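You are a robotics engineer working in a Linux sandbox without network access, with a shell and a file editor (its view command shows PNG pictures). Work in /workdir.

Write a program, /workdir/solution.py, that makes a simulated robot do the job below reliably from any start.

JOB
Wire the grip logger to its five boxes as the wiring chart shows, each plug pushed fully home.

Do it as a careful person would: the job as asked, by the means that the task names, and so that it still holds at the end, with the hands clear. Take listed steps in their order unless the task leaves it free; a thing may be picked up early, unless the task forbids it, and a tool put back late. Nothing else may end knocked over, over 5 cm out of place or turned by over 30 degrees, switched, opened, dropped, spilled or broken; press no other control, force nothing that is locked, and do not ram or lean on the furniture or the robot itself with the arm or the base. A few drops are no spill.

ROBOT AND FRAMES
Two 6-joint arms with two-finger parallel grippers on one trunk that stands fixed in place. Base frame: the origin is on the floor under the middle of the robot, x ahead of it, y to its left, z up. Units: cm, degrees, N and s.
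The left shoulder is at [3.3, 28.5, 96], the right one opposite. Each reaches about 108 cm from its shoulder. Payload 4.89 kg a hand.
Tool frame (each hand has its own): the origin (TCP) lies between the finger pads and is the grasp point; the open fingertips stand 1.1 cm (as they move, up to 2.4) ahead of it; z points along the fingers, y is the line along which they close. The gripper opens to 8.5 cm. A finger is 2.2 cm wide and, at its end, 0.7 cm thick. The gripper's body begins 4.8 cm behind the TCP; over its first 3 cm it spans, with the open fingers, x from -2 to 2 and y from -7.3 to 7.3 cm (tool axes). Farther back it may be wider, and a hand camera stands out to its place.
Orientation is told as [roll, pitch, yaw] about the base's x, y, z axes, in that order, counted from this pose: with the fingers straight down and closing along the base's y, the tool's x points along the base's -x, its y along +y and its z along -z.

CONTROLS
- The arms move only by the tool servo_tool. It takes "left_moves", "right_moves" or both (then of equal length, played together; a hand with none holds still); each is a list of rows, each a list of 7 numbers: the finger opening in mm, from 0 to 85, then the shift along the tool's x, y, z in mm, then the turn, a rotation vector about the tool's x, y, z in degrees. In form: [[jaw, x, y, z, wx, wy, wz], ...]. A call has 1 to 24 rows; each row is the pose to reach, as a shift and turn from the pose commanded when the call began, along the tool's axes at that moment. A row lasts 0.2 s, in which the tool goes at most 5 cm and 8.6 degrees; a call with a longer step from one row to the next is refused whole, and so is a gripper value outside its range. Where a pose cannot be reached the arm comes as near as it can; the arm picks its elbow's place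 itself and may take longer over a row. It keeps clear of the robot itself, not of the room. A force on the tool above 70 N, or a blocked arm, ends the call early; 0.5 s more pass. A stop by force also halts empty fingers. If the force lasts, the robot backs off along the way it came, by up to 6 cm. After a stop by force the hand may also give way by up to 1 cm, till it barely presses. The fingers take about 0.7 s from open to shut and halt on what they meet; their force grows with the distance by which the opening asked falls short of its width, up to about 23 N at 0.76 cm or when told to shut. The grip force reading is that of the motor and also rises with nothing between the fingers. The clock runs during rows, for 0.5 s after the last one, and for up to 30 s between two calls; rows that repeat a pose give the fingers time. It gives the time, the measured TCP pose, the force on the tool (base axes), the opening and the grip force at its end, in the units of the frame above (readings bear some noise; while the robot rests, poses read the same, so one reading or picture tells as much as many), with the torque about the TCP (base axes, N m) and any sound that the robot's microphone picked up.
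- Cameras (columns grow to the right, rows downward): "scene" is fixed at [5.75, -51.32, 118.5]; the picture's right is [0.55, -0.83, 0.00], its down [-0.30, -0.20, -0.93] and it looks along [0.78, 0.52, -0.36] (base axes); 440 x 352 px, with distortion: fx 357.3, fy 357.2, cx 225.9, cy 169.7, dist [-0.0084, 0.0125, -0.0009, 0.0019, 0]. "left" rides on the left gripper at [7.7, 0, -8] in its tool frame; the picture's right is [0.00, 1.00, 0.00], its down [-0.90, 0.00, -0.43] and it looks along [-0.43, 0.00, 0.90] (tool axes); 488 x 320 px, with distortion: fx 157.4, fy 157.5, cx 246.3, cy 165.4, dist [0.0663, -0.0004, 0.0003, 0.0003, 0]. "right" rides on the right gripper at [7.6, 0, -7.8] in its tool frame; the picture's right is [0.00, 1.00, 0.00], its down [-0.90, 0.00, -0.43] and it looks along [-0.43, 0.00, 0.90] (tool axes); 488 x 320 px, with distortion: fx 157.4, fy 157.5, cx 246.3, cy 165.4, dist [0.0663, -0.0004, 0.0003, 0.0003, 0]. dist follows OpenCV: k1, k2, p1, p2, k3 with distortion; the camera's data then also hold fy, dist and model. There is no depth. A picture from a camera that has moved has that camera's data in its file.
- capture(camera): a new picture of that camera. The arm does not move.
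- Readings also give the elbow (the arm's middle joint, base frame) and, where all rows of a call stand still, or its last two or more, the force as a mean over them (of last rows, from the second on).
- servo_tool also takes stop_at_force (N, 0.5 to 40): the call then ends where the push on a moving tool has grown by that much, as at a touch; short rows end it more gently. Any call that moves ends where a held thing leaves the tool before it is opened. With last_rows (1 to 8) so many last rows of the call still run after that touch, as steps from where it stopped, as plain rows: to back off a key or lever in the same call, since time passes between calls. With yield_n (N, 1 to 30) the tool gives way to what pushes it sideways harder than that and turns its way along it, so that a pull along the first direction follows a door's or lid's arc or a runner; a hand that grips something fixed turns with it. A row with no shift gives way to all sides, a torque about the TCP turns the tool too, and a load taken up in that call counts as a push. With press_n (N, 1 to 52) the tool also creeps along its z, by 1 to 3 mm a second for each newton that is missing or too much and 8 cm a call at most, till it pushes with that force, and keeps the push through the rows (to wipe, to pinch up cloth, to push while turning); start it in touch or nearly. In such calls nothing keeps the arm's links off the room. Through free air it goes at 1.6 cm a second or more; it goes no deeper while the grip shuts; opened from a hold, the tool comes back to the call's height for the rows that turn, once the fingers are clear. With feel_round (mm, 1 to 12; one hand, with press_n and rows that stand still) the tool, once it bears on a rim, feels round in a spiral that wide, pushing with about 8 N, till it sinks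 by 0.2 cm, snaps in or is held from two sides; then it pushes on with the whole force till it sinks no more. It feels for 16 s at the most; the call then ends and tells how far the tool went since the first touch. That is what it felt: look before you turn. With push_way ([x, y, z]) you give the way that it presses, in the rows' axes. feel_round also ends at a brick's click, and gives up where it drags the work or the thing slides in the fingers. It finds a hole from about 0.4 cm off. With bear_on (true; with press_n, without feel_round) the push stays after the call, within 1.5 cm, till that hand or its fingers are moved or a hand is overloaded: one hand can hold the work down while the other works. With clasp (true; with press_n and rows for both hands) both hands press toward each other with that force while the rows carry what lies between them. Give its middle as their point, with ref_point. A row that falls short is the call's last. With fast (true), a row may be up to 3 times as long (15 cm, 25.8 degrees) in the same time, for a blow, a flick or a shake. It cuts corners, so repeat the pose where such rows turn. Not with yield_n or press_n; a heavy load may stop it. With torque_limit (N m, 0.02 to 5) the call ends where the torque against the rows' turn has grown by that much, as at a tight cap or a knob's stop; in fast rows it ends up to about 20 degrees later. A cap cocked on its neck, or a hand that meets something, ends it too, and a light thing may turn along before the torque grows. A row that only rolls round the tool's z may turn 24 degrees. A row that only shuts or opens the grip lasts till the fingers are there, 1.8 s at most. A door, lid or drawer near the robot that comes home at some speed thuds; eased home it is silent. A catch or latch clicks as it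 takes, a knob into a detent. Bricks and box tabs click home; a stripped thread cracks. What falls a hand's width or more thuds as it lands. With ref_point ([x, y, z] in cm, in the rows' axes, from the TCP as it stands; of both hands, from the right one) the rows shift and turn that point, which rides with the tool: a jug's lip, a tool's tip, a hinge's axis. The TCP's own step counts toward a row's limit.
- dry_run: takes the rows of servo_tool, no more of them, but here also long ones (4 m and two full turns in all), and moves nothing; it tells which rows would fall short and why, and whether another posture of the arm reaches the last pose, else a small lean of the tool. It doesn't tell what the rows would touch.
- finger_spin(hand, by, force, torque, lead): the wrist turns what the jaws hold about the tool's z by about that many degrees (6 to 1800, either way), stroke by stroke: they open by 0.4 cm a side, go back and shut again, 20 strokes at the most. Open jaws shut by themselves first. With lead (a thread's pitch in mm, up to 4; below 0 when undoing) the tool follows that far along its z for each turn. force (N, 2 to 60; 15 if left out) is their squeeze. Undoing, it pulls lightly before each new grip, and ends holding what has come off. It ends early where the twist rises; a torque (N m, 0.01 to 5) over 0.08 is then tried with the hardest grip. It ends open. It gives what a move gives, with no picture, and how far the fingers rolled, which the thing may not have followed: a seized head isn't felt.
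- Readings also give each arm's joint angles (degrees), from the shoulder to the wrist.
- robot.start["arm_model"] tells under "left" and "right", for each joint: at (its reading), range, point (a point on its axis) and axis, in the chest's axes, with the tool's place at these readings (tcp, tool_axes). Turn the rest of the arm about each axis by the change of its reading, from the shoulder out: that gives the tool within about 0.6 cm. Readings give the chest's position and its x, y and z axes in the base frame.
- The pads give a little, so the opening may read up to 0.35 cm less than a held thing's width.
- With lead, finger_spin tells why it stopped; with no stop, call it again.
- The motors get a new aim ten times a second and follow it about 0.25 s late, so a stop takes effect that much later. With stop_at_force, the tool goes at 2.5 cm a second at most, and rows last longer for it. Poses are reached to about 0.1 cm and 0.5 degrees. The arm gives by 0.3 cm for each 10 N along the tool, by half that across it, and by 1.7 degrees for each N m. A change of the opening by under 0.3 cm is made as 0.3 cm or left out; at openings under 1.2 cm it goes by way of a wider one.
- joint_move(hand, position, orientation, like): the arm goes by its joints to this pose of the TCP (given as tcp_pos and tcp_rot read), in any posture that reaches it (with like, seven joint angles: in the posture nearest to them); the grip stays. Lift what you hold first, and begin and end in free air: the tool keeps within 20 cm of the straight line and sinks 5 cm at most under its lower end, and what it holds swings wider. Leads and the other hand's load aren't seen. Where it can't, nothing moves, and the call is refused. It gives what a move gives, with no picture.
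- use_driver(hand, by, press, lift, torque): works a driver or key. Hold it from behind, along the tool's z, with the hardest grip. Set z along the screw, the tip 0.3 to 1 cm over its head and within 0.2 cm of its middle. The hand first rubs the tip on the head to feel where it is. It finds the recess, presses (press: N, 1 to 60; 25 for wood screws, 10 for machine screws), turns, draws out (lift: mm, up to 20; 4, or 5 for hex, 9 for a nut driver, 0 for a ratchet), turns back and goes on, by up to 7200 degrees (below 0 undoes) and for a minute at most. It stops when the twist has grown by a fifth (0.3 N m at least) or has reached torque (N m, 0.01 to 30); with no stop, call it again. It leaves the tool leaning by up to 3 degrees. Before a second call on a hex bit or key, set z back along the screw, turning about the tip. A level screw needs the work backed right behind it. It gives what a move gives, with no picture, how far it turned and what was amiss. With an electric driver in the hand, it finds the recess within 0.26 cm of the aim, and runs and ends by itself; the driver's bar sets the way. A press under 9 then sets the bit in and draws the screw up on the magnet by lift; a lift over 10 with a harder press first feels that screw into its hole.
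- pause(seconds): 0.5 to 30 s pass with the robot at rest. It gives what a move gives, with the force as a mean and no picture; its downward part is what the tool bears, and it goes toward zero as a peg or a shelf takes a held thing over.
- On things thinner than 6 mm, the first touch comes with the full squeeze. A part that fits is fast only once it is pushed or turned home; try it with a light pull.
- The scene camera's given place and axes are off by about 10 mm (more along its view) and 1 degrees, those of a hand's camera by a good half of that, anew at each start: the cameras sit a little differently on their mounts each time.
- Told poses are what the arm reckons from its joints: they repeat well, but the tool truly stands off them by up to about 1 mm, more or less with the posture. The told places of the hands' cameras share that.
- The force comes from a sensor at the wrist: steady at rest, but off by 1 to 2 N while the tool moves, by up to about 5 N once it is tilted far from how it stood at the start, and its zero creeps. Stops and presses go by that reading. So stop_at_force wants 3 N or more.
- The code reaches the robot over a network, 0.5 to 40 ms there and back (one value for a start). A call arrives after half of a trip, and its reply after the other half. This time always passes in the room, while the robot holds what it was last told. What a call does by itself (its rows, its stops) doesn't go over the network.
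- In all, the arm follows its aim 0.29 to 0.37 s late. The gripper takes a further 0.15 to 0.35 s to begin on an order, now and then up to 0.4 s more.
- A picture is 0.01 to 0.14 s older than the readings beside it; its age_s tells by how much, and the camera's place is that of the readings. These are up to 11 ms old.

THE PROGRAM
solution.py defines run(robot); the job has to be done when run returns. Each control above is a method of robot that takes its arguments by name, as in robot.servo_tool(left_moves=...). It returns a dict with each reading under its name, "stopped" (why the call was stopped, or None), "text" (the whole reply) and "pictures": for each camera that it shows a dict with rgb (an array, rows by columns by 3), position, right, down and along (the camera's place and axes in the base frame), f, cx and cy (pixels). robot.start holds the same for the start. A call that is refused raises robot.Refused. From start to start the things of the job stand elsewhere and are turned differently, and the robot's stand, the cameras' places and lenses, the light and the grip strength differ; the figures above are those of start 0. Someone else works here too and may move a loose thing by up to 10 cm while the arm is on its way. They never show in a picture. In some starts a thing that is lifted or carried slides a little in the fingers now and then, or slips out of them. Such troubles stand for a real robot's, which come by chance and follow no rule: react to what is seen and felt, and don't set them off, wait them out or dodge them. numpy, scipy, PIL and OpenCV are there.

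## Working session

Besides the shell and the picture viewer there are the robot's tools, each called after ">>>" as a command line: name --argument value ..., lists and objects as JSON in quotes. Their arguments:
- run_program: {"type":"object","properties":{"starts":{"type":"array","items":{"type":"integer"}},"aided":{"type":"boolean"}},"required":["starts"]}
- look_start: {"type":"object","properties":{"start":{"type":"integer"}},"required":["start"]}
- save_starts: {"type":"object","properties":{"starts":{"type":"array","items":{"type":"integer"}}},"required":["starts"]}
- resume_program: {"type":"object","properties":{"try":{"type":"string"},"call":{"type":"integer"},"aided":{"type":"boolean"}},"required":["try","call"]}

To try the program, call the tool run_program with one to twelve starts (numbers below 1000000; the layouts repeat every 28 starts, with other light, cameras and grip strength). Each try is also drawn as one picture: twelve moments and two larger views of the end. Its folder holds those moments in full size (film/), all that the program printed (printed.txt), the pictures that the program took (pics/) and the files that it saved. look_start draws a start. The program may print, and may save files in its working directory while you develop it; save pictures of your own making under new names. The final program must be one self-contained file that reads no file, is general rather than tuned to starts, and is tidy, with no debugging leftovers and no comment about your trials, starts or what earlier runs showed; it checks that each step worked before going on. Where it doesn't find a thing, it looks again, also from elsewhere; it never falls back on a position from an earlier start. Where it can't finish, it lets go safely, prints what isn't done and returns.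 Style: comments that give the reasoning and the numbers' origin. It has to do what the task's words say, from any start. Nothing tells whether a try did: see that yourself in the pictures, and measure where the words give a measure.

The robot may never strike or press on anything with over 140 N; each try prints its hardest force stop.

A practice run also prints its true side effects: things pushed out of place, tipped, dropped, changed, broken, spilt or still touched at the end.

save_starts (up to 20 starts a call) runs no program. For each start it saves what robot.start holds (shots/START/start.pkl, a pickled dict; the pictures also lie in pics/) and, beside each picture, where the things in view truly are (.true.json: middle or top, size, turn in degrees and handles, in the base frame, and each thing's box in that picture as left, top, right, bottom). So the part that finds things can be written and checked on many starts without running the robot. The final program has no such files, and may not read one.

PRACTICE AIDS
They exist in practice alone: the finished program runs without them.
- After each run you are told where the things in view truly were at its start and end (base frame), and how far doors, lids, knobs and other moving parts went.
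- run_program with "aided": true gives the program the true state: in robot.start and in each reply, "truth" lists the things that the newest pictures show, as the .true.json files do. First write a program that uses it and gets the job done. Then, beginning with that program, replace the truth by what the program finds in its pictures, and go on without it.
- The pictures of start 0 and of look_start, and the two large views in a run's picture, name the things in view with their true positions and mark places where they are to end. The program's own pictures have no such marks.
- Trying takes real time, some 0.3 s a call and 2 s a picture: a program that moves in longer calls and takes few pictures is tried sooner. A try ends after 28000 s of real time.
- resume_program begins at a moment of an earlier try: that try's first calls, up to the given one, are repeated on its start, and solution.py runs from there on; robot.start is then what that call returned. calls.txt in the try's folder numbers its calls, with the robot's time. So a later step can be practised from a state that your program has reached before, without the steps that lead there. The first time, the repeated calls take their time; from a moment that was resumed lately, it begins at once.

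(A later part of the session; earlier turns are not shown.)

```bash
cd /workdir && cat src/60_job.py
```

```text
# ------------------------------------------------------------------ handling a plug

STIFFNESS = 31.0      # N per cm by which the arm gives under a push on a plug
SIDE_STIFFNESS = 50.0     # the same across the push, where it is 30 to 45; more keeps the yielding calm
PUSH = 24.0           # the stiffest plug goes home with about 18; from about 28 it slides in the pads
SNAG = 14.0           # a dragged lead pulls with 1 or 2 N; much more means that a cord has caught
ROLL = 50.0           # a flat plug that stands on its side tips over from 41 degrees


class Hold:
    """One grasp, from closing the fingers to letting go."""

    def __init__(self, rig, row, grasp):
        self.rig, self.row, self.grasp, self.hand = rig, row, grasp, grasp.hand
        self.width = None       # of what the fingers have shut on
        self.unloaded = None    # the force as it reads before a push

    def take(self):
        """Come down and pinch. True if the fingers hold something of the expected width."""
        rig, hand, grasp = self.rig, self.hand, self.grasp
        arrived = (rig.move(hand, grasp.pose.moved(4.0 * UP))
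                   and rig.move(hand, grasp.pose, step=0.5, stop_at_force=12.0))
        note_hand(rig, hand, "down")  #D
        if arrived:
            self.width = rig.set_jaws(hand, 0.0)
            note_hand(rig, hand, "shut", look=True)  #D
            grasp.offset[2] += grasp.pose.place[2] - rig.tool(hand)[0][2]
            if (self.is_square() or self.is_on_side()) if grasp.on_body else 0.15 < self.width < 1.0:
                return True
        self.let_go(max(grasp.opening, rig.width(hand) + 0.5))
        return False

    def is_square(self):
        """Whether the pads lie on the body's two sides; a cord caught with it adds 0.15 cm and more."""
        return abs(self.width - PLUGS[self.grasp.plug.lead].width) < 0.1

    def is_on_side(self):
        return not self.is_square() and abs(self.width - PLUGS[self.grasp.plug.lead].height) < 0.1

    def holds(self):
        return self.rig.jaws[self.hand] == 0.0 and self.rig.width(self.hand) > self.width - 0.15

    def let_go(self, opening):
        rig, hand = self.rig, self.hand
        rig.set_jaws(hand, opening)
        pose = rig.pose(hand)
        clear = pose.moved(-3.0 * pose.axes[:, 2])
        rig.move(hand, clear, replace(clear.at_height(TRAVEL_Z), roll=0.0), step=3.0)

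    def carry(self, goal, height):
        """Lift the plug and bring it to 2.5 cm over a pose. True if it is still held.

        If something holds it back, it is returned to where it lay: there the cords are slack.
        """
        rig, hand, row = self.rig, self.hand, self.row
        start = rig.pose(hand)
        path = [start.moved(0.4 * UP)]
        if self.grasp.back_out:
            path.append(path[-1].moved(-self.grasp.back_out * heading(self.grasp.plug.yaw)))
            self.grasp.back_out = 0.0
        # Nearer to the row than 6.5 cm, a plug could rise into a seated one or swing into a housing.
        grip = path[-1].place + fingertip(self.width) * start.axes[:, 2]
        if row.depth(grip) > -6.5:
            path.append(path[-1].moved((2.0 * (len(path) > 1)) * UP))
            path.append(path[-1].moved(-(row.depth(grip) + 6.5) * row.inward))
        across = [path[-1].at_height(height), goal.at_height(height)]
        if not all(has_room(pose, self.width, row) for pose in Rig.between(hand, across, 3.0)):
            across = [pose.at_height(TRAVEL_Z) for pose in across]
        arrived = rig.move(hand, *path, *across, goal.moved(2.5 * UP), step=2.0, stop_at_force=SNAG)
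        note_hand(rig, hand, "carried")  #D
        if not arrived and self.holds():
            note_hand(rig, hand, "SNAGGED", look=True)  #D
            if rig.move(hand, path[-1].at_height(rig.pose(hand).place[2]), *path[::-1], step=2.0, stop_at_force=SNAG):
                rig.move(hand, start, step=0.4, stop_at_force=6.0)
        if not (arrived and self.holds()):
            self.let_go(self.grasp.opening)
        return self.holds()

    def lay_down(self, pose, roll=0.0):
        """Lay the plug on the bench; with a roll, so that it tips over as the fingers open. True if it got there."""
        rig, hand, grasp = self.rig, self.hand, self.grasp
        if roll:
            body = pose.axes.T @ frame(pose.yaw + 180.0 * grasp.backwards) @ grasp.offset
            rolled = within_spin(hand, replace(pose, roll=roll))
            rolled = rolled.moved((pose.axes - rolled.axes) @ body)
            lowest = (rolled.place + gripper_points(grasp.opening) @ rolled.axes.T)[:, 2].min()
            pose = rolled.moved((BENCH_Z + 0.1 - lowest) * UP)
        note("lay", pose.place, round(pose.yaw), roll)  #D
        if not self.carry(grasp.drawn_from(pose), CARRY_Z if roll else SHIFT_Z):
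            return False
        rig.move(hand, pose.moved(0.6 * UP), pose, step=0.4, stop_at_force=6.0)
        note_hand(rig, hand, "laid", look=True)  #D
        self.let_go(grasp.opening)
        return True

    def way_home(self, socket):
        return self.grasp.carrying(seated_plug(socket, self.row)).place - self.rig.tool(self.hand)[0]

    def short_of(self, socket):
        return self.way_home(socket) @ self.row.inward

    def pushing(self):
        return (self.unloaded - self.rig.force(self.hand)) @ self.row.inward

    def side_load(self):
        return self.rig.force(self.hand) - self.unloaded + self.pushing() * self.row.inward

    def aim_for(self, force, yielding=False):
        """Shift the hand's aim by as much as gives that push if the plug stays where it is."""
        shift = (force - self.pushing()) / STIFFNESS * self.row.inward + yielding * self.side_load() / SIDE_STIFFNESS
        self.rig.nudge(self.hand, shift, math.ceil(np.linalg.norm(shift) / 0.35) or 1)

    def push(self, socket, straight=False):
        """Push till the plug stops. A straight push, for a pin in its hole, also yields sideways.

        A stretched arm bears down with half the force of its push, which can jam the pin.
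        """
        for _ in range(12):
            firm = self.pushing() > PUSH - 2.5 and not (straight and np.linalg.norm(self.side_load()) > 4.5)
            if firm or self.short_of(socket) < -0.5 or not self.holds():
                break
            self.aim_for(PUSH, straight)
        note("    push", round(self.short_of(socket), 2), round(self.pushing(), 1), self.rig.width(self.hand), _, self.side_load())  #D

    def is_fast(self):
        """Whether the plug withstands a light pull. Some come out with 3 N, so the pull begins from rest."""
        self.aim_for(3.0)
        self.aim_for(-4.0)
        note("    pull", 0, round(self.pushing(), 1))  #D
        return self.holds() and self.pushing() < -1.7

    def feel_for_hole(self):
        rig, hand = self.rig, self.hand
        way = [float(part) for part in self.row.inward @ rig.tool(hand)[1]]
        rig.servo({hand: [(np.zeros(3), np.zeros(3))] * 2}, press_n=12.0, feel_round=5.0, push_way=way)
        note_hand(rig, hand, "FEEL", look=True)  #D

    def enter(self, socket):
        """Push the plug, which is at the hole or in it, in. True if it is so deep that it would stay by itself."""
        self.unloaded = self.rig.force(self.hand)
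        self.push(socket)
        # On the hole's rim even the shortest pin stops 0.5 cm short, with the pads' give.
        arrived = abs(self.short_of(socket)) < 0.25
        if not self.is_fast():
            if not self.holds():
                return False
            self.feel_for_hole()
            self.push(socket)
            if not (self.is_fast() or arrived):
                return False
        self.push(socket, straight=self.short_of(socket) > 0.4)
        return self.holds() and self.short_of(socket) < 0.5 * socket.shape.pin + 0.05

    def seat(self, socket):
        """Push the plug, which is in its hole, fully home, and only then let go. True if that was done."""
        rig, hand = self.rig, self.hand
        for _ in range(4):
            # A plug that sits askew in the pads jams before it is home; let go, it lines up with the hole.
            self.aim_for(1.0, yielding=True)
            rig.set_jaws(hand, self.width + 0.5)
            # The hand may have yielded, or the plug may have slid back in the pads.
            astray = self.way_home(socket) - max(self.short_of(socket), 0.0) * self.row.inward
            if np.linalg.norm(astray) > 0.3:
                rig.nudge(hand, astray)
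            rig.set_jaws(hand, 0.0)
            if not self.holds():
                note("FELL")  #D
                break
            self.push(socket, straight=True)
            if abs(self.short_of(socket)) < 0.4:
                self.aim_for(3.0, yielding=True)
                self.let_go(self.width + 1.0)
                return True
        return False

    def insert(self, socket):
        """True if the plug is home. If it didn't go in, the hand still holds it before the socket."""
        rig, hand = self.rig, self.hand
        before = self.grasp.before(socket, self.row)
        if not (self.carry(before, CARRY_Z) and rig.move(hand, before, step=0.5, stop_at_force=10.0)):
            return False
        note_hand(rig, hand, "before", look=True)  #D
        if self.enter(socket) and self.seat(socket):
            return True
        note_hand(rig, hand, "BLOCKED", look=True)  #D
        self.aim_for(0.0, yielding=True)
        rig.move(hand, before, step=0.5)
        return False


# ------------------------------------------------------------------ the job

ASIDE = 14.0          # of a view from beside a plug, which then sees it 33 degrees from above
OVERVIEW_X, OVERVIEW_Z = -18.0, BENCH_Z + 25.0    # of the camera; x counts from the row's front
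PARKED = {hand: Pose(np.array([52.0, 45.0 * side_of(hand), 100.0]), 0.0) for hand in HANDS}
# For each hand, the views that fix the sockets: the camera's place from the logger's middle socket
# (ahead, to the left, up), then yaw and tilt. The wide angles between them give the depth.
SURVEY = {
    "left": (((-18.5, 33.0, 12.5), -35.0, 38.0), ((-19.0, 21.0, 9.0), 0.0, 42.0),
             ((-18.5, 9.0, 12.5), 30.0, 38.0), ((-14.5, 16.0, 19.5), 0.0, 10.0)),
    "right": (((-18.5, -12.0, 12.5), -35.0, 38.0), ((-19.0, -23.0, 9.0), 0.0, 42.0),
              ((-18.5, -35.0, 12.5), 35.0, 38.0), ((-14.5, -22.0, 19.5), 0.0, 10.0)),
}
SWEEP = {"left": (8.0, 32.0), "right": (-16.0, -40.0)}    # overviews, along the row
# A lead that is done hangs over the bench between its sockets, so those leads come first whose
# plugs lie under another's span.
ORDER = ("green", "yellow", "white", "black", "red")


class Job:
    def __init__(self, robot):
        self.rig = Rig(robot)
        self.row = None
        self.loose = {lead: [] for lead in PLUGS}     # the plugs last seen lying on the bench
        self.plans = []       # made since the last time that anything was touched
        self.failed = []      # grasps that came to nothing
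        self.hand = "right"   # the one that is over the bench
        self.order = []       # of the leads

    # ---- looking

    def look_with_both(self, poses):
        self.rig.jaws = dict.fromkeys(HANDS, 8.5)
        self.rig.follow({hand: [pose] for hand, pose in poses.items()})
        return [self.rig.look(hand) for hand in poses]

    def overview(self, y, x=OVERVIEW_X):
        return camera_pose((self.row.middle[0] + x, y, OVERVIEW_Z), 0.0, 5.0)

    def sweep(self):
        return [view for ys in zip(SWEEP["left"], SWEEP["right"]) for view in self.look_with_both(
            {hand: self.overview(self.row.middle[1] + y) for hand, y in zip(HANDS, ys)})]

    def survey(self):
        """Find the sockets and correct the cameras' mounts. True if that worked."""
        views = []
        for aside, back in ((20.0, 0.0), (32.0, 3.0), (14.0, 5.0)):
            views += self.look_with_both({
                hand: camera_pose((ROW_X - 20.0 - back, aside * side_of(hand) - 4.0, BENCH_Z + 17.0), 0.0, 32.0)
                for hand in HANDS})
            self.row = find_row(views)
            if self.row:
                break
        else:
            return False
        for stops in zip(SURVEY["left"], SURVEY["right"]):
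            views += self.look_with_both({hand: camera_pose(self.row.middle + eye, yaw, tilt)
                                          for hand, (eye, yaw, tilt) in zip(HANDS, stops)})
        overviews = self.sweep()
        self.row, self.rig.mounts, agreeing = adjust(views + overviews, self.row)
        note("survey", self.row.middle, self.row.yaw, self.rig.mounts, agreeing)  #D
        for view in overviews:
            self.take_stock(Plan(view, self.row), *PLUGS)
        # A lead that hangs across another's socket has to be out of the way first.
        for lead in ORDER:
            for socket in self.open_sockets(lead):
                self.order += leads_across(socket, self.row, views + overviews)
            self.order.append(lead)
        self.order = list(dict.fromkeys(self.order))
        note("ORDER", self.order) if tuple(self.order) != ORDER else 0  #D
        return min(agreeing.values()) >= 10

    def open_sockets(self, lead):
        return [s for s in self.row.sockets if s.lead == lead and not s.filled]

    def take_stock(self, plan, *leads):
        """Bring the lists of loose plugs up to date with what a plan shows."""
        self.plans = self.plans[-3:] + [plan]
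        for lead in leads:
            found = [plug for plug in plan.find_plugs(lead) if plan.slant(plug.centre[:2]) < 1.3]
            for plug in found:
                misses = sum(np.linalg.norm(f.plug.centre - plug.centre) < 1.5 for f in self.failed)
                plug.match -= 0.1 * plan.slant(plug.centre[:2]) + 0.06 * misses
            found += [old for old in self.loose[lead] if not plan.shows(old.centre[:2])
                      and all(np.linalg.norm(plug.centre - old.centre) > 2.5 for plug in found)]
            self.loose[lead] = sorted(found, key=lambda p: -p.match)[:len(self.open_sockets(lead))]
        note_plugs(self, plan.view, leads)  #D

    def bring(self, hand, pose):
        """Take a hand to a pose over the bench, and the other one out of its way."""
        rig, other, self.hand = self.rig, HANDS[hand == "left"], hand
        paths = {}
        for name, goal in ((hand, pose), (other, PARKED[other])):
            now = rig.pose(name)
            if name == hand or not rig.is_at(name, goal, 1.0):
                paths[name] = [now.at_height(TRAVEL_Z), goal] if now.place[2] < TRAVEL_Z - 1.0 else [goal]
        return rig.follow(paths)

    def look_from(self, pose):
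        """A plan from that pose, by the hand on that side; near the middle, by the one at work."""
        aside = pose.place[1] + 10.0 * side_of(self.hand)
        hand = min(HANDS, key=lambda h: (not in_reach(h, pose), -aside * side_of(h)))
        self.rig.jaws[hand] = 8.5
        self.bring(hand, pose)
        return Plan(self.rig.look(hand), self.row)

    def look_over(self, grasp, aside=0.0):
        """A plan from above a grasp or from beside that, by its hand. None if the hand can't go there."""
        hand, above = grasp.hand, replace(grasp.pose.at_height(TRAVEL_Z), tilt=TILTS[0])
        # The camera sits 8.5 cm behind the fingers; with it straight above, heights don't shift anything.
        poses = [within_spin(hand, replace(above, tilt=tilt).moved(frame(above.yaw) @ (ahead, share * aside, 0.0)))
                 for share in (1.0, 0.7) for ahead in (6.0, 3.0, 0.0) for tilt in (above.tilt, grasp.pose.tilt)]
        pose = next((pose for pose in poses if in_reach(hand, pose) and has_room(pose, 8.5, self.row, 1.0)), None)
        if pose is None:
            return None
        self.rig.jaws[hand] = 8.5
        self.bring(hand, pose)
        return Plan(self.rig.look(hand), self.row)

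    def search(self, lead):
        """Look for the lead's loose plugs: where they were, then from other sides and from over the bench's edge."""
        known = self.loose[lead] or self.open_sockets(lead)
        y = np.mean([thing.centre[1] if isinstance(thing, Plug) else thing.place[1] for thing in known])
        self.plans = []
        for aside, x in ((0.0, OVERVIEW_X), (-14.0, -12.0), (-30.0, OVERVIEW_X), (0.0, -BENCH_DEPTH),
                         (30.0, OVERVIEW_X), (14.0, -12.0)):
            self.take_stock(self.look_from(self.overview(np.clip(y + aside, -58.0, 50.0), x)), lead)
            if len(self.loose[lead]) == len(self.open_sockets(lead)):
                return

    # ---- wiring

    def choose(self, lead):
        """The plug to take next, its socket, and where the lead's other end is."""
        plugs, sockets = sorted(self.loose[lead], key=lambda p: -p.centre[1]), self.open_sockets(lead)
        if len(plugs) == 1:
            seated = [s.place for s in self.row.sockets if s.lead == lead and s.filled]
            return plugs[0], min(sockets, key=lambda s: np.linalg.norm(s.place - plugs[0].centre)), next(iter(seated), None)
        # The left plug goes into the left socket, so that the lead never crosses itself. That end
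        # comes first which draws the cord out, as a slack cord may fall on the other plug.
        options = [(plug, socket, other.centre) for plug, socket, other in zip(plugs, sockets, plugs[::-1])]
        return max(options, key=lambda o: np.linalg.norm(o[1].place - o[2]) - 10.0 * o[1].failures)

    def measure(self, grasp):
        """Look at a grasp's plug from both sides and from above. Gives it as it lies now; None if it is gone."""
        lead, old = grasp.plug.lead, grasp.plug
        towards = np.sign((self.rig.pose(grasp.hand).place - old.centre) @ heading(grasp.pose.yaw + 90.0)) or 1.0
        near, above, far = (self.look_over(grasp, aside * towards) for aside in (ASIDE, 0.0, -ASIDE))
        if above is None:
            return None
        self.take_stock(above, lead)
        plug = min(self.loose[lead], key=lambda p: np.linalg.norm(p.centre - old.centre), default=old)
        if plug is old or np.linalg.norm(plug.centre - old.centre) > 8.0:
            return None
        fitter = Fitter({plan: plan.evidence(lead, plan.unseated) for plan in (near, above, far) if plan})
        measured = fitter.measure(plug)
        note_measure(fitter, plug, measured)  #D
        self.loose[lead] = [measured if other is plug else other for other in self.loose[lead]]
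        # The views disagree if someone has moved the plug between them.
        return measured if measured.match > 0.55 * plug.match else None

    def attempt(self, plug, socket, partner):
        """Take one plug to its socket, or at least to a better place. True if either was done."""
        note("TASK", plug.lead, plug.centre, round(plug.yaw), socket.name)  #D
        measured = False
        for _ in range(4):
            planner = Planner(self.row, self.plans, plug, socket, partner)
            grasp = planner.grasp(self.failed)
            if grasp is None:
                note("NOGRASP")  #D
                self.draw_out(plug.lead, plug.centre)
                return False
            if measured:
                return self.handle(planner, grasp)
            plug = self.measure(grasp)
            if plug is None:
                break
            # The views were from above it and from its sides only if it lay about as expected.
            measured = (np.linalg.norm(plug.centre - grasp.plug.centre) < 4.0
                        and abs(heading(plug.yaw) @ heading(grasp.plug.yaw)) > 0.8)
        note("UNSURE")  #D
        return False

    def reach_for(self, grasp):
        """A hold of what the grasp aims at; None if the fingers didn't get it."""
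        self.rig.jaws[grasp.hand] = grasp.opening
        hold = Hold(self.rig, self.row, grasp)
        if self.bring(grasp.hand, grasp.pose.at_height(TRAVEL_Z)) and hold.take():
            return hold
        self.failed.append(grasp)
        return None

    def handle(self, planner, grasp):
        plug, socket = grasp.plug, planner.socket
        note_pick(grasp, grasp.serves(socket, self.row))  #D
        hold = self.reach_for(grasp)
        if hold is None:
            return False
        # The fingers tell better than the pictures whether the plug lies flat.
        plug.on_side = grasp.on_body and hold.is_on_side()
        direct = grasp.serves(socket, self.row)
        if direct and hold.insert(socket):
            socket.filled, socket.spots = True, ()
            self.loose[plug.lead].remove(plug)
            note("SEATED")  #D
            return True
        if hold.holds():
            pose = planner.resting_pose(grasp, self.rig.pose(grasp.hand).yaw, planner.spots()) or grasp.pose
            if hold.lay_down(pose, plug.on_side * ROLL * (-1) ** socket.failures):
                self.loose[plug.lead].remove(plug)
                self.loose[plug.lead].append(lying_plug(plug.lead, pose.place, pose.yaw))
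                socket.spots += (pose.place,)
                return not direct and not plug.on_side
        elif self.rig.jaws[grasp.hand] == 0.0:
            hold.let_go(grasp.opening)
        note("LOST")  #D
        self.failed.append(grasp)
        return False

    def cord_grasp(self, plans, lead, worth):
        """The grasp of that free piece of the lead's cord whose place is worth most."""
        pieces = [piece for plan in plans for piece in plan.cord_pieces(lead) if self.row.depth(piece[0]) < -3.0]
        for place, yaw in sorted(pieces, key=lambda piece: -worth(piece[0])):
            # The piece is taken like the cord 3 cm behind a plug.
            grasps = list(grasps_of(lying_plug(lead, place + 3.0 * heading(yaw), yaw), self.row, -3.0, 0.12))
            if grasps:
                return min(grasps, key=lambda grasp: grasp.cost + abs(grasp.pose.yaw) / 60.0)
        return None

    def draw_out(self, lead, stuck=None):
        """Pull a plug that is hidden, or stuck at that place, onto the open bench by its cord. True if it was tried."""
        row, stroke = self.row, 10.0
        ends = [s.place for s in row.sockets if s.lead == lead and s.filled]
        ends += [p.centre for p in self.loose[lead] if stuck is None or np.linalg.norm(p.centre - stuck) > 2.0]
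        overhangs = [place for place in (plan.overhang(lead) for plan in self.plans) if place is not None]
        if stuck is None and overhangs:
            # A plug that hangs over the edge, by up to 20 cm, slides back unless it comes up in one go.
            stuck, stroke = overhangs[0], 24.0
        note("TASK", lead, np.zeros(3) if stuck is None else stuck, stroke, "DRAW")  #D

        def worth(place):
            """Near the plug, or else far from the lead's other end; and not where a grasp has failed."""
            tried = 8.0 * sum(np.linalg.norm(f.pose.place - place) < 3.5 for f in self.failed if not f.on_body)
            if stuck is not None:
                return -abs(np.linalg.norm(place - stuck) - 5.0) - tried
            return min((np.linalg.norm(place - end) for end in ends), default=0.0) - tried

        rough = self.cord_grasp(self.plans, lead, worth)
        above = rough and self.look_over(rough)
        grasp = above and self.cord_grasp([above], lead, lambda place: -np.linalg.norm(place - rough.pose.place))
        if not grasp:
            return False
        start = grasp.pose.place
        stuck = start if stuck is None else stuck

        def cost(pose):
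            """Little where the cord draws the plug by the stroke, to mid bench, without pulling on its other end."""
            drawn = np.linalg.norm(pose.place - stuck) - np.linalg.norm(start - stuck)
            strain = max([0.0] + [np.linalg.norm(pose.place - end) - 26.0 for end in ends])
            return (abs(drawn - stroke) + strain + 0.1 * np.linalg.norm(pose.place - start)
                    + 0.5 * abs(row.depth((pose.place + stuck) / 2) + BENCH_DEPTH / 2))

        goals = [grasp.pose.moved(row.axes @ (-depth - row.depth(start), aside, 0.1))
                 for depth in range(9, 22, 3) for aside in range(-24, 25, 3)]
        goal = min((goal for goal in goals if grasp.can_rest(goal, row)), key=cost, default=None)
        if goal:
            note_pick(grasp, False)  #D
            hold = self.reach_for(grasp)
            if hold and not hold.lay_down(goal):
                self.failed.append(grasp)
        return goal is not None

    def wire(self, lead):
        for _ in range(12):
            sockets = self.open_sockets(lead)
            if not sockets:
                return
            self.search(lead)
            if not self.loose[lead]:
                note("NOTFOUND")  #D
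                if self.draw_out(lead):
                    continue
                return
            plug, socket, partner = self.choose(lead)
            if not self.attempt(plug, socket, partner):
                socket.failures += 1
                if socket.failures % 4 == 0:
                    self.search(lead)
                    self.draw_out(lead, plug.centre)

    def looks_home(self, socket):
        eye = socket.place + self.row.axes @ (-3.0, -4.0, TRAVEL_Z + 7.9 - SOCKET_Z)
        plan = self.look_from(camera_pose(eye, self.row.yaw - 90.0, 0.0))
        gap = plan.gap(socket, self.row)
        note_gap(self, plan, socket, gap)  #D
        return gap is not None and gap < 0.3

    def press_again(self, socket):
        """Feel that a plug is still in its socket and push it home, as later leads have tugged at its cord."""
        note("TASK", socket.lead, socket.place, 0, "AGAIN " + socket.name)  #D
        socket.filled = False
        plug = seated_plug(socket, self.row)
        grasps = [g for g in grasps_of(plug, self.row, pushing_grip(plug.shape)) if g.serves(socket, self.row)]
        hold = grasps and self.reach_for(min(grasps, key=lambda grasp: grasp.cost))
        if hold:
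            hold.unloaded = self.rig.force(hold.hand)
            hold.push(socket)
            socket.filled = hold.seat(socket)
            if not socket.filled:
                hold.let_go(hold.grasp.opening)
        # Where a cord lies in the fingers' way, a look has to do.
        socket.filled = socket.filled or self.looks_home(socket)

    def withdraw(self):
        rig = self.rig
        for _ in range(3):
            if rig.follow({hand: [rig.pose(hand).at_height(max(TRAVEL_Z, rig.pose(hand).place[2])), PARKED[hand]]
                           for hand in HANDS}):
                return


def run(robot):
    job = Job(robot)
    if job.survey():
        for _ in range(4):
            for lead in job.order:
                job.wire(lead)
            for socket in job.row.sockets:
                if socket.filled:
                    job.press_again(socket)
            if all(socket.filled for socket in job.row.sockets):
                break
        missing = [f"{s.lead} lead in {s.name}" for s in job.row.sockets if not s.filled]
    else:
        missing = ["everything, as the sockets weren't found"]
    job.withdraw()
    print("Not done: " + ", ".join(missing) if missing else "All ten plugs are home.")
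```

```bash
cd /workdir && cat src/40_arms.py src/50_grasps.py
```

```text
# ------------------------------------------------------------------ the arms

# From robot.start["arm_model"]: the foot of the left arm's first axis, the hand's offset from the
# plane of the arm, the link between the wrist's joints, and the TCP's distance from the last one.
SHOULDER = np.array([6.0, 42.0, 96.0])
ARM_OFFSET, WRIST_LINK, HAND_LENGTH = 13.3, 10.0, 24.2
SPAN_LIMIT = 80.0     # upper arm and forearm measure 81.7, and shouldn't be stretched straight
SPIN_LIMIT = 173.5    # the last joint stops at 175
CAMERA_AT = np.array([7.65, 0.0, -7.9])
ROW_STEP, ROW_TURN = 4.5, 8.2    # a little under what servo_tool allows in a row
ROWS_PER_CALL = 21    # keeps the turn of a call under 180 degrees


@dataclass(frozen=True)
class Pose:
    """A pose of the tool, counted from fingers that point straight down."""
    place: np.ndarray
    yaw: float            # from the camera towards the fingers; not wrapped, as the wrist's turns count
    tilt: float = 0.0     # how far the fingers lean that way
    roll: float = 0.0     # how far they lean to the left of it

    @property
    def angles(self):
        return np.array([self.yaw, self.tilt, self.roll])

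    @property
    def axes(self):
        c, s = math.cos(math.radians(self.roll)), math.sin(math.radians(self.roll))
        return frame(self.yaw, self.tilt) @ np.array([[-1.0, 0.0, 0.0], [0.0, c, s], [0.0, s, -c]])

    def moved(self, shift):
        return replace(self, place=self.place + shift)

    def at_height(self, z):
        return self.moved(UP * (z - self.place[2]))


def camera_pose(eye, yaw, tilt):
    """The pose that puts the hand's camera at a place."""
    pose = Pose(np.array(eye, float), yaw, tilt)
    return pose.moved(-pose.axes @ CAMERA_AT)


def side_of(hand):
    return 1.0 if hand == "left" else -1.0


def posture(hand, pose):
    """The angle of the last joint, not wrapped, and the span from the shoulder to the wrist."""
    axes = pose.axes
    wrist = pose.place - HAND_LENGTH * axes[:, 2] - SHOULDER * (1.0, side_of(hand), 1.0)
    aside = math.asin(min(ARM_OFFSET / math.hypot(*wrist[:2]), 1.0))
    plane = math.degrees(math.atan2(wrist[1], wrist[0]) + side_of(hand) * aside)
    link = np.cross(axes[:, 2], heading(plane + 90.0))
    link /= np.linalg.norm(link)
    end = wrist - WRIST_LINK * link
    spin = math.degrees(math.atan2(-link @ axes[:, 1], -link @ axes[:, 0]))
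    rough = pose.yaw - plane
    return rough + wrap(spin - rough), math.hypot(end @ heading(plane), end[2])


def within_spin(hand, pose):
    """The pose, turned back as far as the last joint needs it."""
    for _ in range(2):
        spin = posture(hand, pose)[0]
        pose = replace(pose, yaw=pose.yaw - spin + np.clip(spin, -SPIN_LIMIT, SPIN_LIMIT))
    return pose


def unwound(hand, pose):
    """The same pose, with its yaw counted the way that the last joint can turn."""
    return replace(pose, yaw=pose.yaw - 360.0 * round(posture(hand, pose)[0] / 360.0))


def in_reach(hand, *poses):
    return all(abs(spin) < SPIN_LIMIT + 0.3 and span < SPAN_LIMIT
               for spin, span in (posture(hand, pose) for pose in poses))


@functools.cache
def gripper_points(opening):
    """Points along the edges of the gripper and its camera, in the tool's axes."""
    tip, half = fingertip(opening), opening / 2
    finger = [(1.1, 0.0, tip), (1.1, half + 0.7, tip), (1.3, half + 1.8, 0.0), (1.7, half + 3.4, -2.0),
              (2.0, 6.8, -4.8), (2.0, 7.3, -7.8)]
    middle = [(1.1, half, tip), (1.7, half, -2.0), (2.0, 0.0, -4.8), (4.0, 0.0, -6.5)]
    camera = [(4.0, 2.1, -9.0), (9.6, 2.1, -7.1), (9.6, 0.0, -7.1), (11.0, 0.0, -10.0), (11.0, 2.1, -10.0)]
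    bracket = [(-3.0, 2.0, -7.5), (-6.5, 2.0, -7.5), (-6.5, 0.0, -7.5)]
    mirrored = [[(-x, y, z) for x, y, z in edge] for edge in (finger, middle)]
    points = np.vstack([np.linspace(a, b, 5) for edge in [finger, middle, camera, bracket] + mirrored
                        for a, b in zip(edge, edge[1:])])
    return np.vstack([points, points * (1.0, -1.0, 1.0)])


class Rig:
    """Moves the hands through poses of the base frame, and takes pictures."""

    def __init__(self, robot):
        self.robot = robot
        self.reading = robot.start
        self.jaws = {hand: min(self.width(hand), 8.5) for hand in HANDS}
        self.mounts = {hand: np.zeros(6) for hand in HANDS}

    def width(self, hand):
        return self.reading[hand + "_width"]

    def force(self, hand):
        return np.array(self.reading[hand + "_contact_force"], float)

    def tool(self, hand):
        """The TCP and the tool's axes as they read."""
        turn = Rotation.from_euler("xyz", self.reading[hand + "_tcp_rot"], degrees=True)
        return np.array(self.reading[hand + "_tcp_pos"], float), turn.as_matrix() * (-1.0, 1.0, -1.0)

    def pose(self, hand):
        roll, pitch, yaw = self.reading[hand + "_tcp_rot"]
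        return unwound(hand, Pose(self.tool(hand)[0], yaw, -pitch, roll))

    def look(self, hand):
        picture = self.robot.capture(camera=hand)["pictures"][hand]
        return View(hand, picture, *self.tool(hand), self.width(hand), self.mounts[hand])

    def servo(self, rows, **options):
        """rows: for each hand, shifts (cm) and turns in its tool's axes. True if nothing stopped them."""
        moves = {hand + "_moves": [[10.0 * self.jaws[hand], *map(float, 10.0 * shift), *map(float, turn)]
                                   for shift, turn in rows[hand]] for hand in rows}
        try:
            self.reading = self.robot.servo_tool(**moves, **options)
        except self.robot.Refused:
            note("REFUSED")  #D
            return False
        return not self.reading["stopped"]

    @staticmethod
    def between(hand, path, step):
        """Poses, one row apart, along straight lines from the path's first pose through the others."""
        poses = [path[0]]
        for goal in path[1:]:
            start = poses[-1]
            shift, turn = goal.place - start.place, goal.angles - start.angles
            # The joint's limit may hold the yaw back on the way, so the rows keep some room for it.
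            count = max(math.ceil(np.linalg.norm(shift) / step),
                        math.ceil((np.linalg.norm(turn) + 0.4 * abs(turn[2]) + 1.0) / ROW_TURN))
            poses += [within_spin(hand, Pose(start.place + k * shift, *(start.angles + k * turn)))
                      for k in np.arange(1, count + 1) / count]
        return poses[1:]

    def follow(self, paths, step=ROW_STEP, **options):
        """Move hands together, each through its poses. True if they arrived."""
        steps = {hand: self.between(hand, [self.pose(hand), *path], step) for hand, path in paths.items()}
        count = max(map(len, steps.values()))
        steps = {hand: poses + poses[-1:] * (count - len(poses)) for hand, poses in steps.items()}
        for first in range(0, count, ROWS_PER_CALL):
            rows = {}
            for hand, poses in steps.items():
                tcp, axes = self.tool(hand)
                if first and not self.is_at(hand, poses[first - 1], 1.0):
                    return False
                # A further call repeats the last pose, in case the hand hasn't quite got there.
                rows[hand] = [((pose.place - tcp) @ axes,
                               Rotation.from_matrix(axes.T @ pose.axes).as_rotvec(degrees=True))
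                              for pose in poses[max(first - 1, 0):first + ROWS_PER_CALL]]
            if not self.servo(rows, **options):
                return False
        return all(self.is_at(hand, poses[-1], 0.6) for hand, poses in steps.items())

    def move(self, hand, *path, **options):
        return self.follow({hand: path}, **options)

    def is_at(self, hand, pose, slack):
        return np.linalg.norm(self.tool(hand)[0] - pose.place) < slack

    def nudge(self, hand, shift, count=1, **options):
        """Shift the hand's aim in so many rows. Unlike move, this adds to a push that is under way."""
        local = shift @ self.tool(hand)[1]
        return self.servo({hand: [(local * k / count, np.zeros(3)) for k in range(1, count + 1)]}, **options)

    def set_jaws(self, hand, opening):
        """Open or shut the fingers where they stand, and tell their width then."""
        self.jaws[hand] = opening
        self.nudge(hand, np.zeros(3), 3)
        return self.width(hand)

# ------------------------------------------------------------------ planning a grasp

TRAVEL_Z = BENCH_Z + 14.0     # of the TCP: the fingertips then clear the highest housing by 1.8 cm
CARRY_Z = BENCH_Z + 9.5       # before the row: clear of seated plugs, yet little cord is lifted
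SHIFT_Z = BENCH_Z + 6.0       # over the open bench; the less cord is lifted, the flatter it lies again
DRAW = 2.5            # how far a plug is drawn forwards as it is laid down, to take up its cord's slack
SETBACK = 1.9         # from a body's front to the pads' middle; the gripper's links reach 1.6 ahead
PAD_HALF = 1.1
STANDOFF = 0.8        # between a pin and the plate while the plug comes down before its socket
SIDE_ROOM = 0.55      # between each open finger and the body
# A slight lean keeps the gripper's links off the housing; more of it lengthens the arm's reach.
TILTS = (6.0, 0.0, 12.0, 18.0, 24.0, -8.0)


@dataclass(eq=False)
class Grasp:
    hand: str
    plug: Plug
    along: float          # the pads' middle, ahead of the body's
    backwards: bool       # the camera is over the pin, which serves only to lay the plug elsewhere
    pose: Pose
    offset: np.ndarray    # from the TCP to the body's middle, in the plug's axes
    cost: float
    lean: float           # the hand's tilt while the plug is level
    askew: float          # by how much the closing pads have to turn the plug
    back_out: float = 0.0     # how far the plug is first drawn back, from under a cord

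    @property
    def on_body(self):
        return on_body(self.plug, self.along)

    @property
    def opening(self):
        return PLUGS[self.plug.lead].width + 2 * SIDE_ROOM + PAD_HALF * math.tan(math.radians(self.askew))

    def carrying(self, plug, near_yaw=0.0):
        """The pose, within half a turn of a yaw, that brings the held plug to where the given level one is."""
        yaw = near_yaw + wrap(plug.yaw + 180.0 * self.backwards - near_yaw)
        return Pose(plug.centre - plug.axes @ self.offset, yaw, self.lean)

    def drawn_from(self, pose):
        """Where the plug is carried to, so as to be drawn from there to rest at that pose."""
        return pose.moved(-DRAW * heading(pose.yaw + 180.0 * self.backwards))

    def can_rest(self, pose, row):
        poses = pose, self.drawn_from(pose)
        return (in_reach(self.hand, pose.at_height(TRAVEL_Z), *poses)
                and all(has_room(p, self.opening, row) for p in poses))

    def before(self, socket, row):
        return self.carrying(seated_plug(socket, row, socket.shape.pin + STANDOFF))

    def serves(self, socket, row):
        """Whether this grasp can put the plug into the socket."""
        return (self.along == pushing_grip(socket.shape) and not self.backwards and not self.plug.on_side
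                and self.lean >= 0.0 and in_reach(self.hand, self.before(socket, row).at_height(CARRY_Z),
                                                  self.carrying(seated_plug(socket, row, -1.0))))

    def turns_outward(self, socket):
        """Whether the wrist turns the plug towards the socket the way that the cord likes."""
        return socket.side * self.pose.yaw > -90.0


def pushing_grip(shape):
    return shape.length / 2 - SETBACK


def on_body(plug, along):
    return abs(along) < plug.shape.length / 2 + PAD_HALF


def outward_yaw(yaw, socket):
    """A plug's yaw, counted so that turning it to 0 swings the pin away from the lead's other socket.

    Turned that way, the cord ends as a plain bow. The other way puts a loop or a twist into it.
    """
    return 90.0 * socket.side + wrap(yaw - 90.0 * socket.side)


def has_room(pose, opening, row, margin=0.3):
    """Whether the gripper stays off housings and seated plugs. It comes and goes straight from above."""
    points = np.vstack([gripper_points(opening), gripper_points(0.5)])
    return row.clearance(pose.place + points @ pose.axes.T).min() > margin


def grasps_of(plug, row, along, tip_height=0.25):
    """All ways to pinch the plug from above at that place, with the fingertips at least so far off the bench."""
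    grip = plug.centre + plug.axes[:, 0] * along
    lowest = max(BENCH_Z + tip_height, (grip[2] - plug.shape.height / 2 + 0.25) * on_body(plug, along))
    for hand, backwards, lean in itertools.product(HANDS, (False, True), TILTS):
        wanted = Pose(grip, plug.yaw + 180.0 * backwards, lean + plug.pitch * (-1.0 if backwards else 1.0))
        tilt = math.radians(wanted.tilt)
        back = (grip[2] - lowest - PAD_HALF * abs(math.sin(tilt))) / math.cos(tilt) - fingertip(plug.shape.width)
        wanted = unwound(hand, wanted.moved(back * wanted.axes[:, 2]))
        offset = (plug.centre - wanted.place) @ plug.axes
        # Where the wrist can't turn far enough, either way, the closing pads turn the plug the last degrees.
        for yaw in (wanted.yaw, wanted.yaw - math.copysign(360.0, wanted.yaw)):
            pose = within_spin(hand, replace(wanted, yaw=yaw))
            askew = abs(pose.yaw - yaw)
            cost = 0.5 * TILTS.index(lean) + 0.3 * askew - 0.05 * side_of(hand) * (plug.centre[1] - row.middle[1])
            grasp = Grasp(hand, plug, along, backwards, pose, offset, cost, lean, askew)
            if askew < 16.0 and in_reach(hand, pose, pose.at_height(TRAVEL_Z)) and has_room(pose, grasp.opening, row):
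                yield grasp


def rectangle(alongs, acrosses):
    """Points 1 mm apart in a plug's axes."""
    return np.array([(x, y, 0.0) for x in np.arange(*alongs, 0.1) for y in np.arange(*acrosses, 0.1)])


class Planner:
    """Finds how to take a plug for a socket, among the cords that the latest plans show."""

    def __init__(self, row, plans, plug, socket, partner):
        self.row, self.plans, self.plug, self.socket, self.partner = row, plans, plug, socket, partner

    def clutter(self, points):
        clutter = np.full(points.shape[:-1], np.nan)
        for plan in self.plans:
            newer = plan.clutter(points, self.plug)
            clutter = np.where(np.isnan(newer), clutter, newer)
        return np.nan_to_num(clutter, nan=0.1)

    def grips(self):
        """Places along the plug, each with a fingertip height and costs for the cords at the fingers and ahead."""
        plug, shape = self.plug, self.plug.shape
        half, side = shape.length / 2, shape.width / 2
        area = rectangle((-6.0, 5.5), (-2.45, 2.5))
        x, y = area[:, 0], np.abs(area[:, 1])
        clutter = self.clutter(plug.centre + area @ frame(plug.yaw).T) * PLAN_STEP ** 2
        grips = [(pushing_grip(shape), 0.0), (0.5, 1.0), (half, 2.0), (-half - 0.3, 3.0), (-half - 1.5, 4.0)]
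        for along, cost in grips + [(half + 1.4, 3.0)] * (shape is JACK):
            pads = np.abs(x - along) < PAD_HALF + 0.15
            beside = [clutter[pads & (y > 0.45) & (y < side + 0.7) & (way * area[:, 1] > 0)].sum() for way in (1, -1)]
            under = clutter[pads & (y < side + 1.5)].sum()
            # A cord on both sides or on top crosses the plug. Between the fingers it would be caught,
            # and ahead of them it would be carried off.
            before = (x > along + PAD_HALF) & (x < half + shape.pin) & (y < side + 0.6)
            top = (np.abs(x) < half) & (y < side - 0.2)
            caught = min(beside) + clutter[top & (np.abs(x - along) < PAD_HALF + 0.3)].sum()
            ahead = min(clutter[before & (way * area[:, 1] > 0.7)].sum() for way in (1, -1)) + clutter[top & before].sum()
            # One on the bench can be left under the fingertips, if the thing to be taken stands higher.
            if on_body(plug, along):
                yield along, 0.55 if under > 0.08 else 0.25, cost + 45.0 * caught + 2.0 * under, 25.0 * ahead
            else:
                yield along, 0.12, cost + 45.0 * caught + 8.0 * under, 25.0 * ahead

    def spots(self):
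        """Free places to lay the plug, best first, each with its outward yaw."""
        plug, socket, row = self.plug, self.socket, self.row
        now = outward_yaw(plug.yaw, socket)
        places = [plug.centre + DRAW * heading(plug.yaw)] + [plug.centre + row.axes @ (-depth - row.depth(plug.centre), aside, 0.0)
                                                              for depth in (9.5, 12.0, 14.5, 17.0, 19.5) for aside in range(-24, 25, 3)]
        yaws = [now] + [socket.side * yaw for yaw in (0.0, 45.0, 90.0, 115.0, 140.0)]
        options = [(place, yaw) for place in places for yaw in yaws if -21.0 < row.depth(place) < -9.0]
        area = rectangle((-3.5, plug.shape.length / 2 + plug.shape.pin), (-2.6, 2.7))[::7]
        clutter = self.clutter(np.array([place + area @ frame(yaw).T for place, yaw in options])).mean(1)
        costs = []
        for (place, yaw), mess in zip(options, clutter):
            shift = place - plug.centre
            # A plug that is moved backwards, or towards its partner, may end up on its own cord.
            cost = 100.0 * mess + 0.1 * np.linalg.norm(shift) + 0.3 * max(DRAW - shift @ heading(yaw), 0.0)
            cost += abs(yaw - now) / 60.0 + 0.05 * np.linalg.norm(socket.place - place)
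            # Where it was laid before, it hasn't stayed or couldn't be taken.
            cost += sum(max(8.0 - np.linalg.norm((place - old)[:2]), 0.0) for old in socket.spots)
            if self.partner is not None:
                span = np.linalg.norm(place - self.partner)
                cost += 0.2 * max(16.0 - span, 0.0) + 1.0 * max(span - 33.0, 0.0)
            costs.append(cost)
        return [(lying_plug(plug.lead, options[i][0], options[i][1]), options[i][1]) for i in np.argsort(costs)]

    @functools.cache
    def can_be_taken(self, spot):
        """Whether a plug laid here serves the socket, even if its cord swings it back a good way."""
        swung = replace(spot, yaw=spot.yaw + 25.0 * self.socket.side)
        return all(any(grasp.serves(self.socket, self.row) and grasp.turns_outward(self.socket) and grasp.askew < 8.0
                       for grasp in grasps_of(plug, self.row, pushing_grip(plug.shape))) for plug in (spot, swung))

    def resting_pose(self, grasp, hand_yaw, spots):
        """The pose in which a hand that now has this yaw lays the plug on the best spot that it can."""
        now = outward_yaw(hand_yaw + 180.0 * grasp.backwards, self.socket)
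        for spot, yaw in spots[:150]:
            pose = grasp.carrying(lying_plug(spot.lead, spot.centre, spot.yaw, grasp.plug.on_side), hand_yaw + yaw - now)
            if grasp.can_rest(pose, self.row) and self.can_be_taken(spot):
                return pose
        return None

    def grasp(self, failed):
        """The best grasp. One that doesn't serve the socket can at least lay the plug where another will."""
        plug, socket, row = self.plug, self.socket, self.row
        options, spots = [], None
        # Once laying it elsewhere hasn't helped, a twist in the cord or a doubtful grip is the lesser evil.
        detour = 7.0 + 5.0 * len(socket.spots) ** 2
        for along, tip_height, cost, ahead in self.grips():
            # What spoilt a grasp here is likely to spoil one whose pads cover much the same place.
            cost += 12.0 * sum(ramp(abs(f.along - along), 2 * PAD_HALF, 0.0) for f in failed
                               if np.linalg.norm(f.plug.centre - plug.centre) < 1.5)
            note_grip(along, cost, tip_height, ahead)  #D
            for grasp in grasps_of(plug, row, along, tip_height):
                back_out = plug.shape.length / 2 + plug.shape.pin - along + 0.5
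                if ahead > 3.0 and has_room(grasp.pose.moved(-back_out * heading(plug.yaw)), grasp.opening, row):
                    grasp.back_out = back_out
                way = 10.0 * (not grasp.turns_outward(socket)) if grasp.serves(socket, row) else detour
                options.append((cost + grasp.cost + way + ahead * (0.25 if grasp.back_out else 1.0), grasp))
        for _, grasp in sorted(options, key=lambda option: option[0]):
            if grasp.serves(socket, row):
                return grasp
            spots = spots or self.spots()
            if self.resting_pose(grasp, grasp.pose.yaw, spots):
                return grasp
        return None
```

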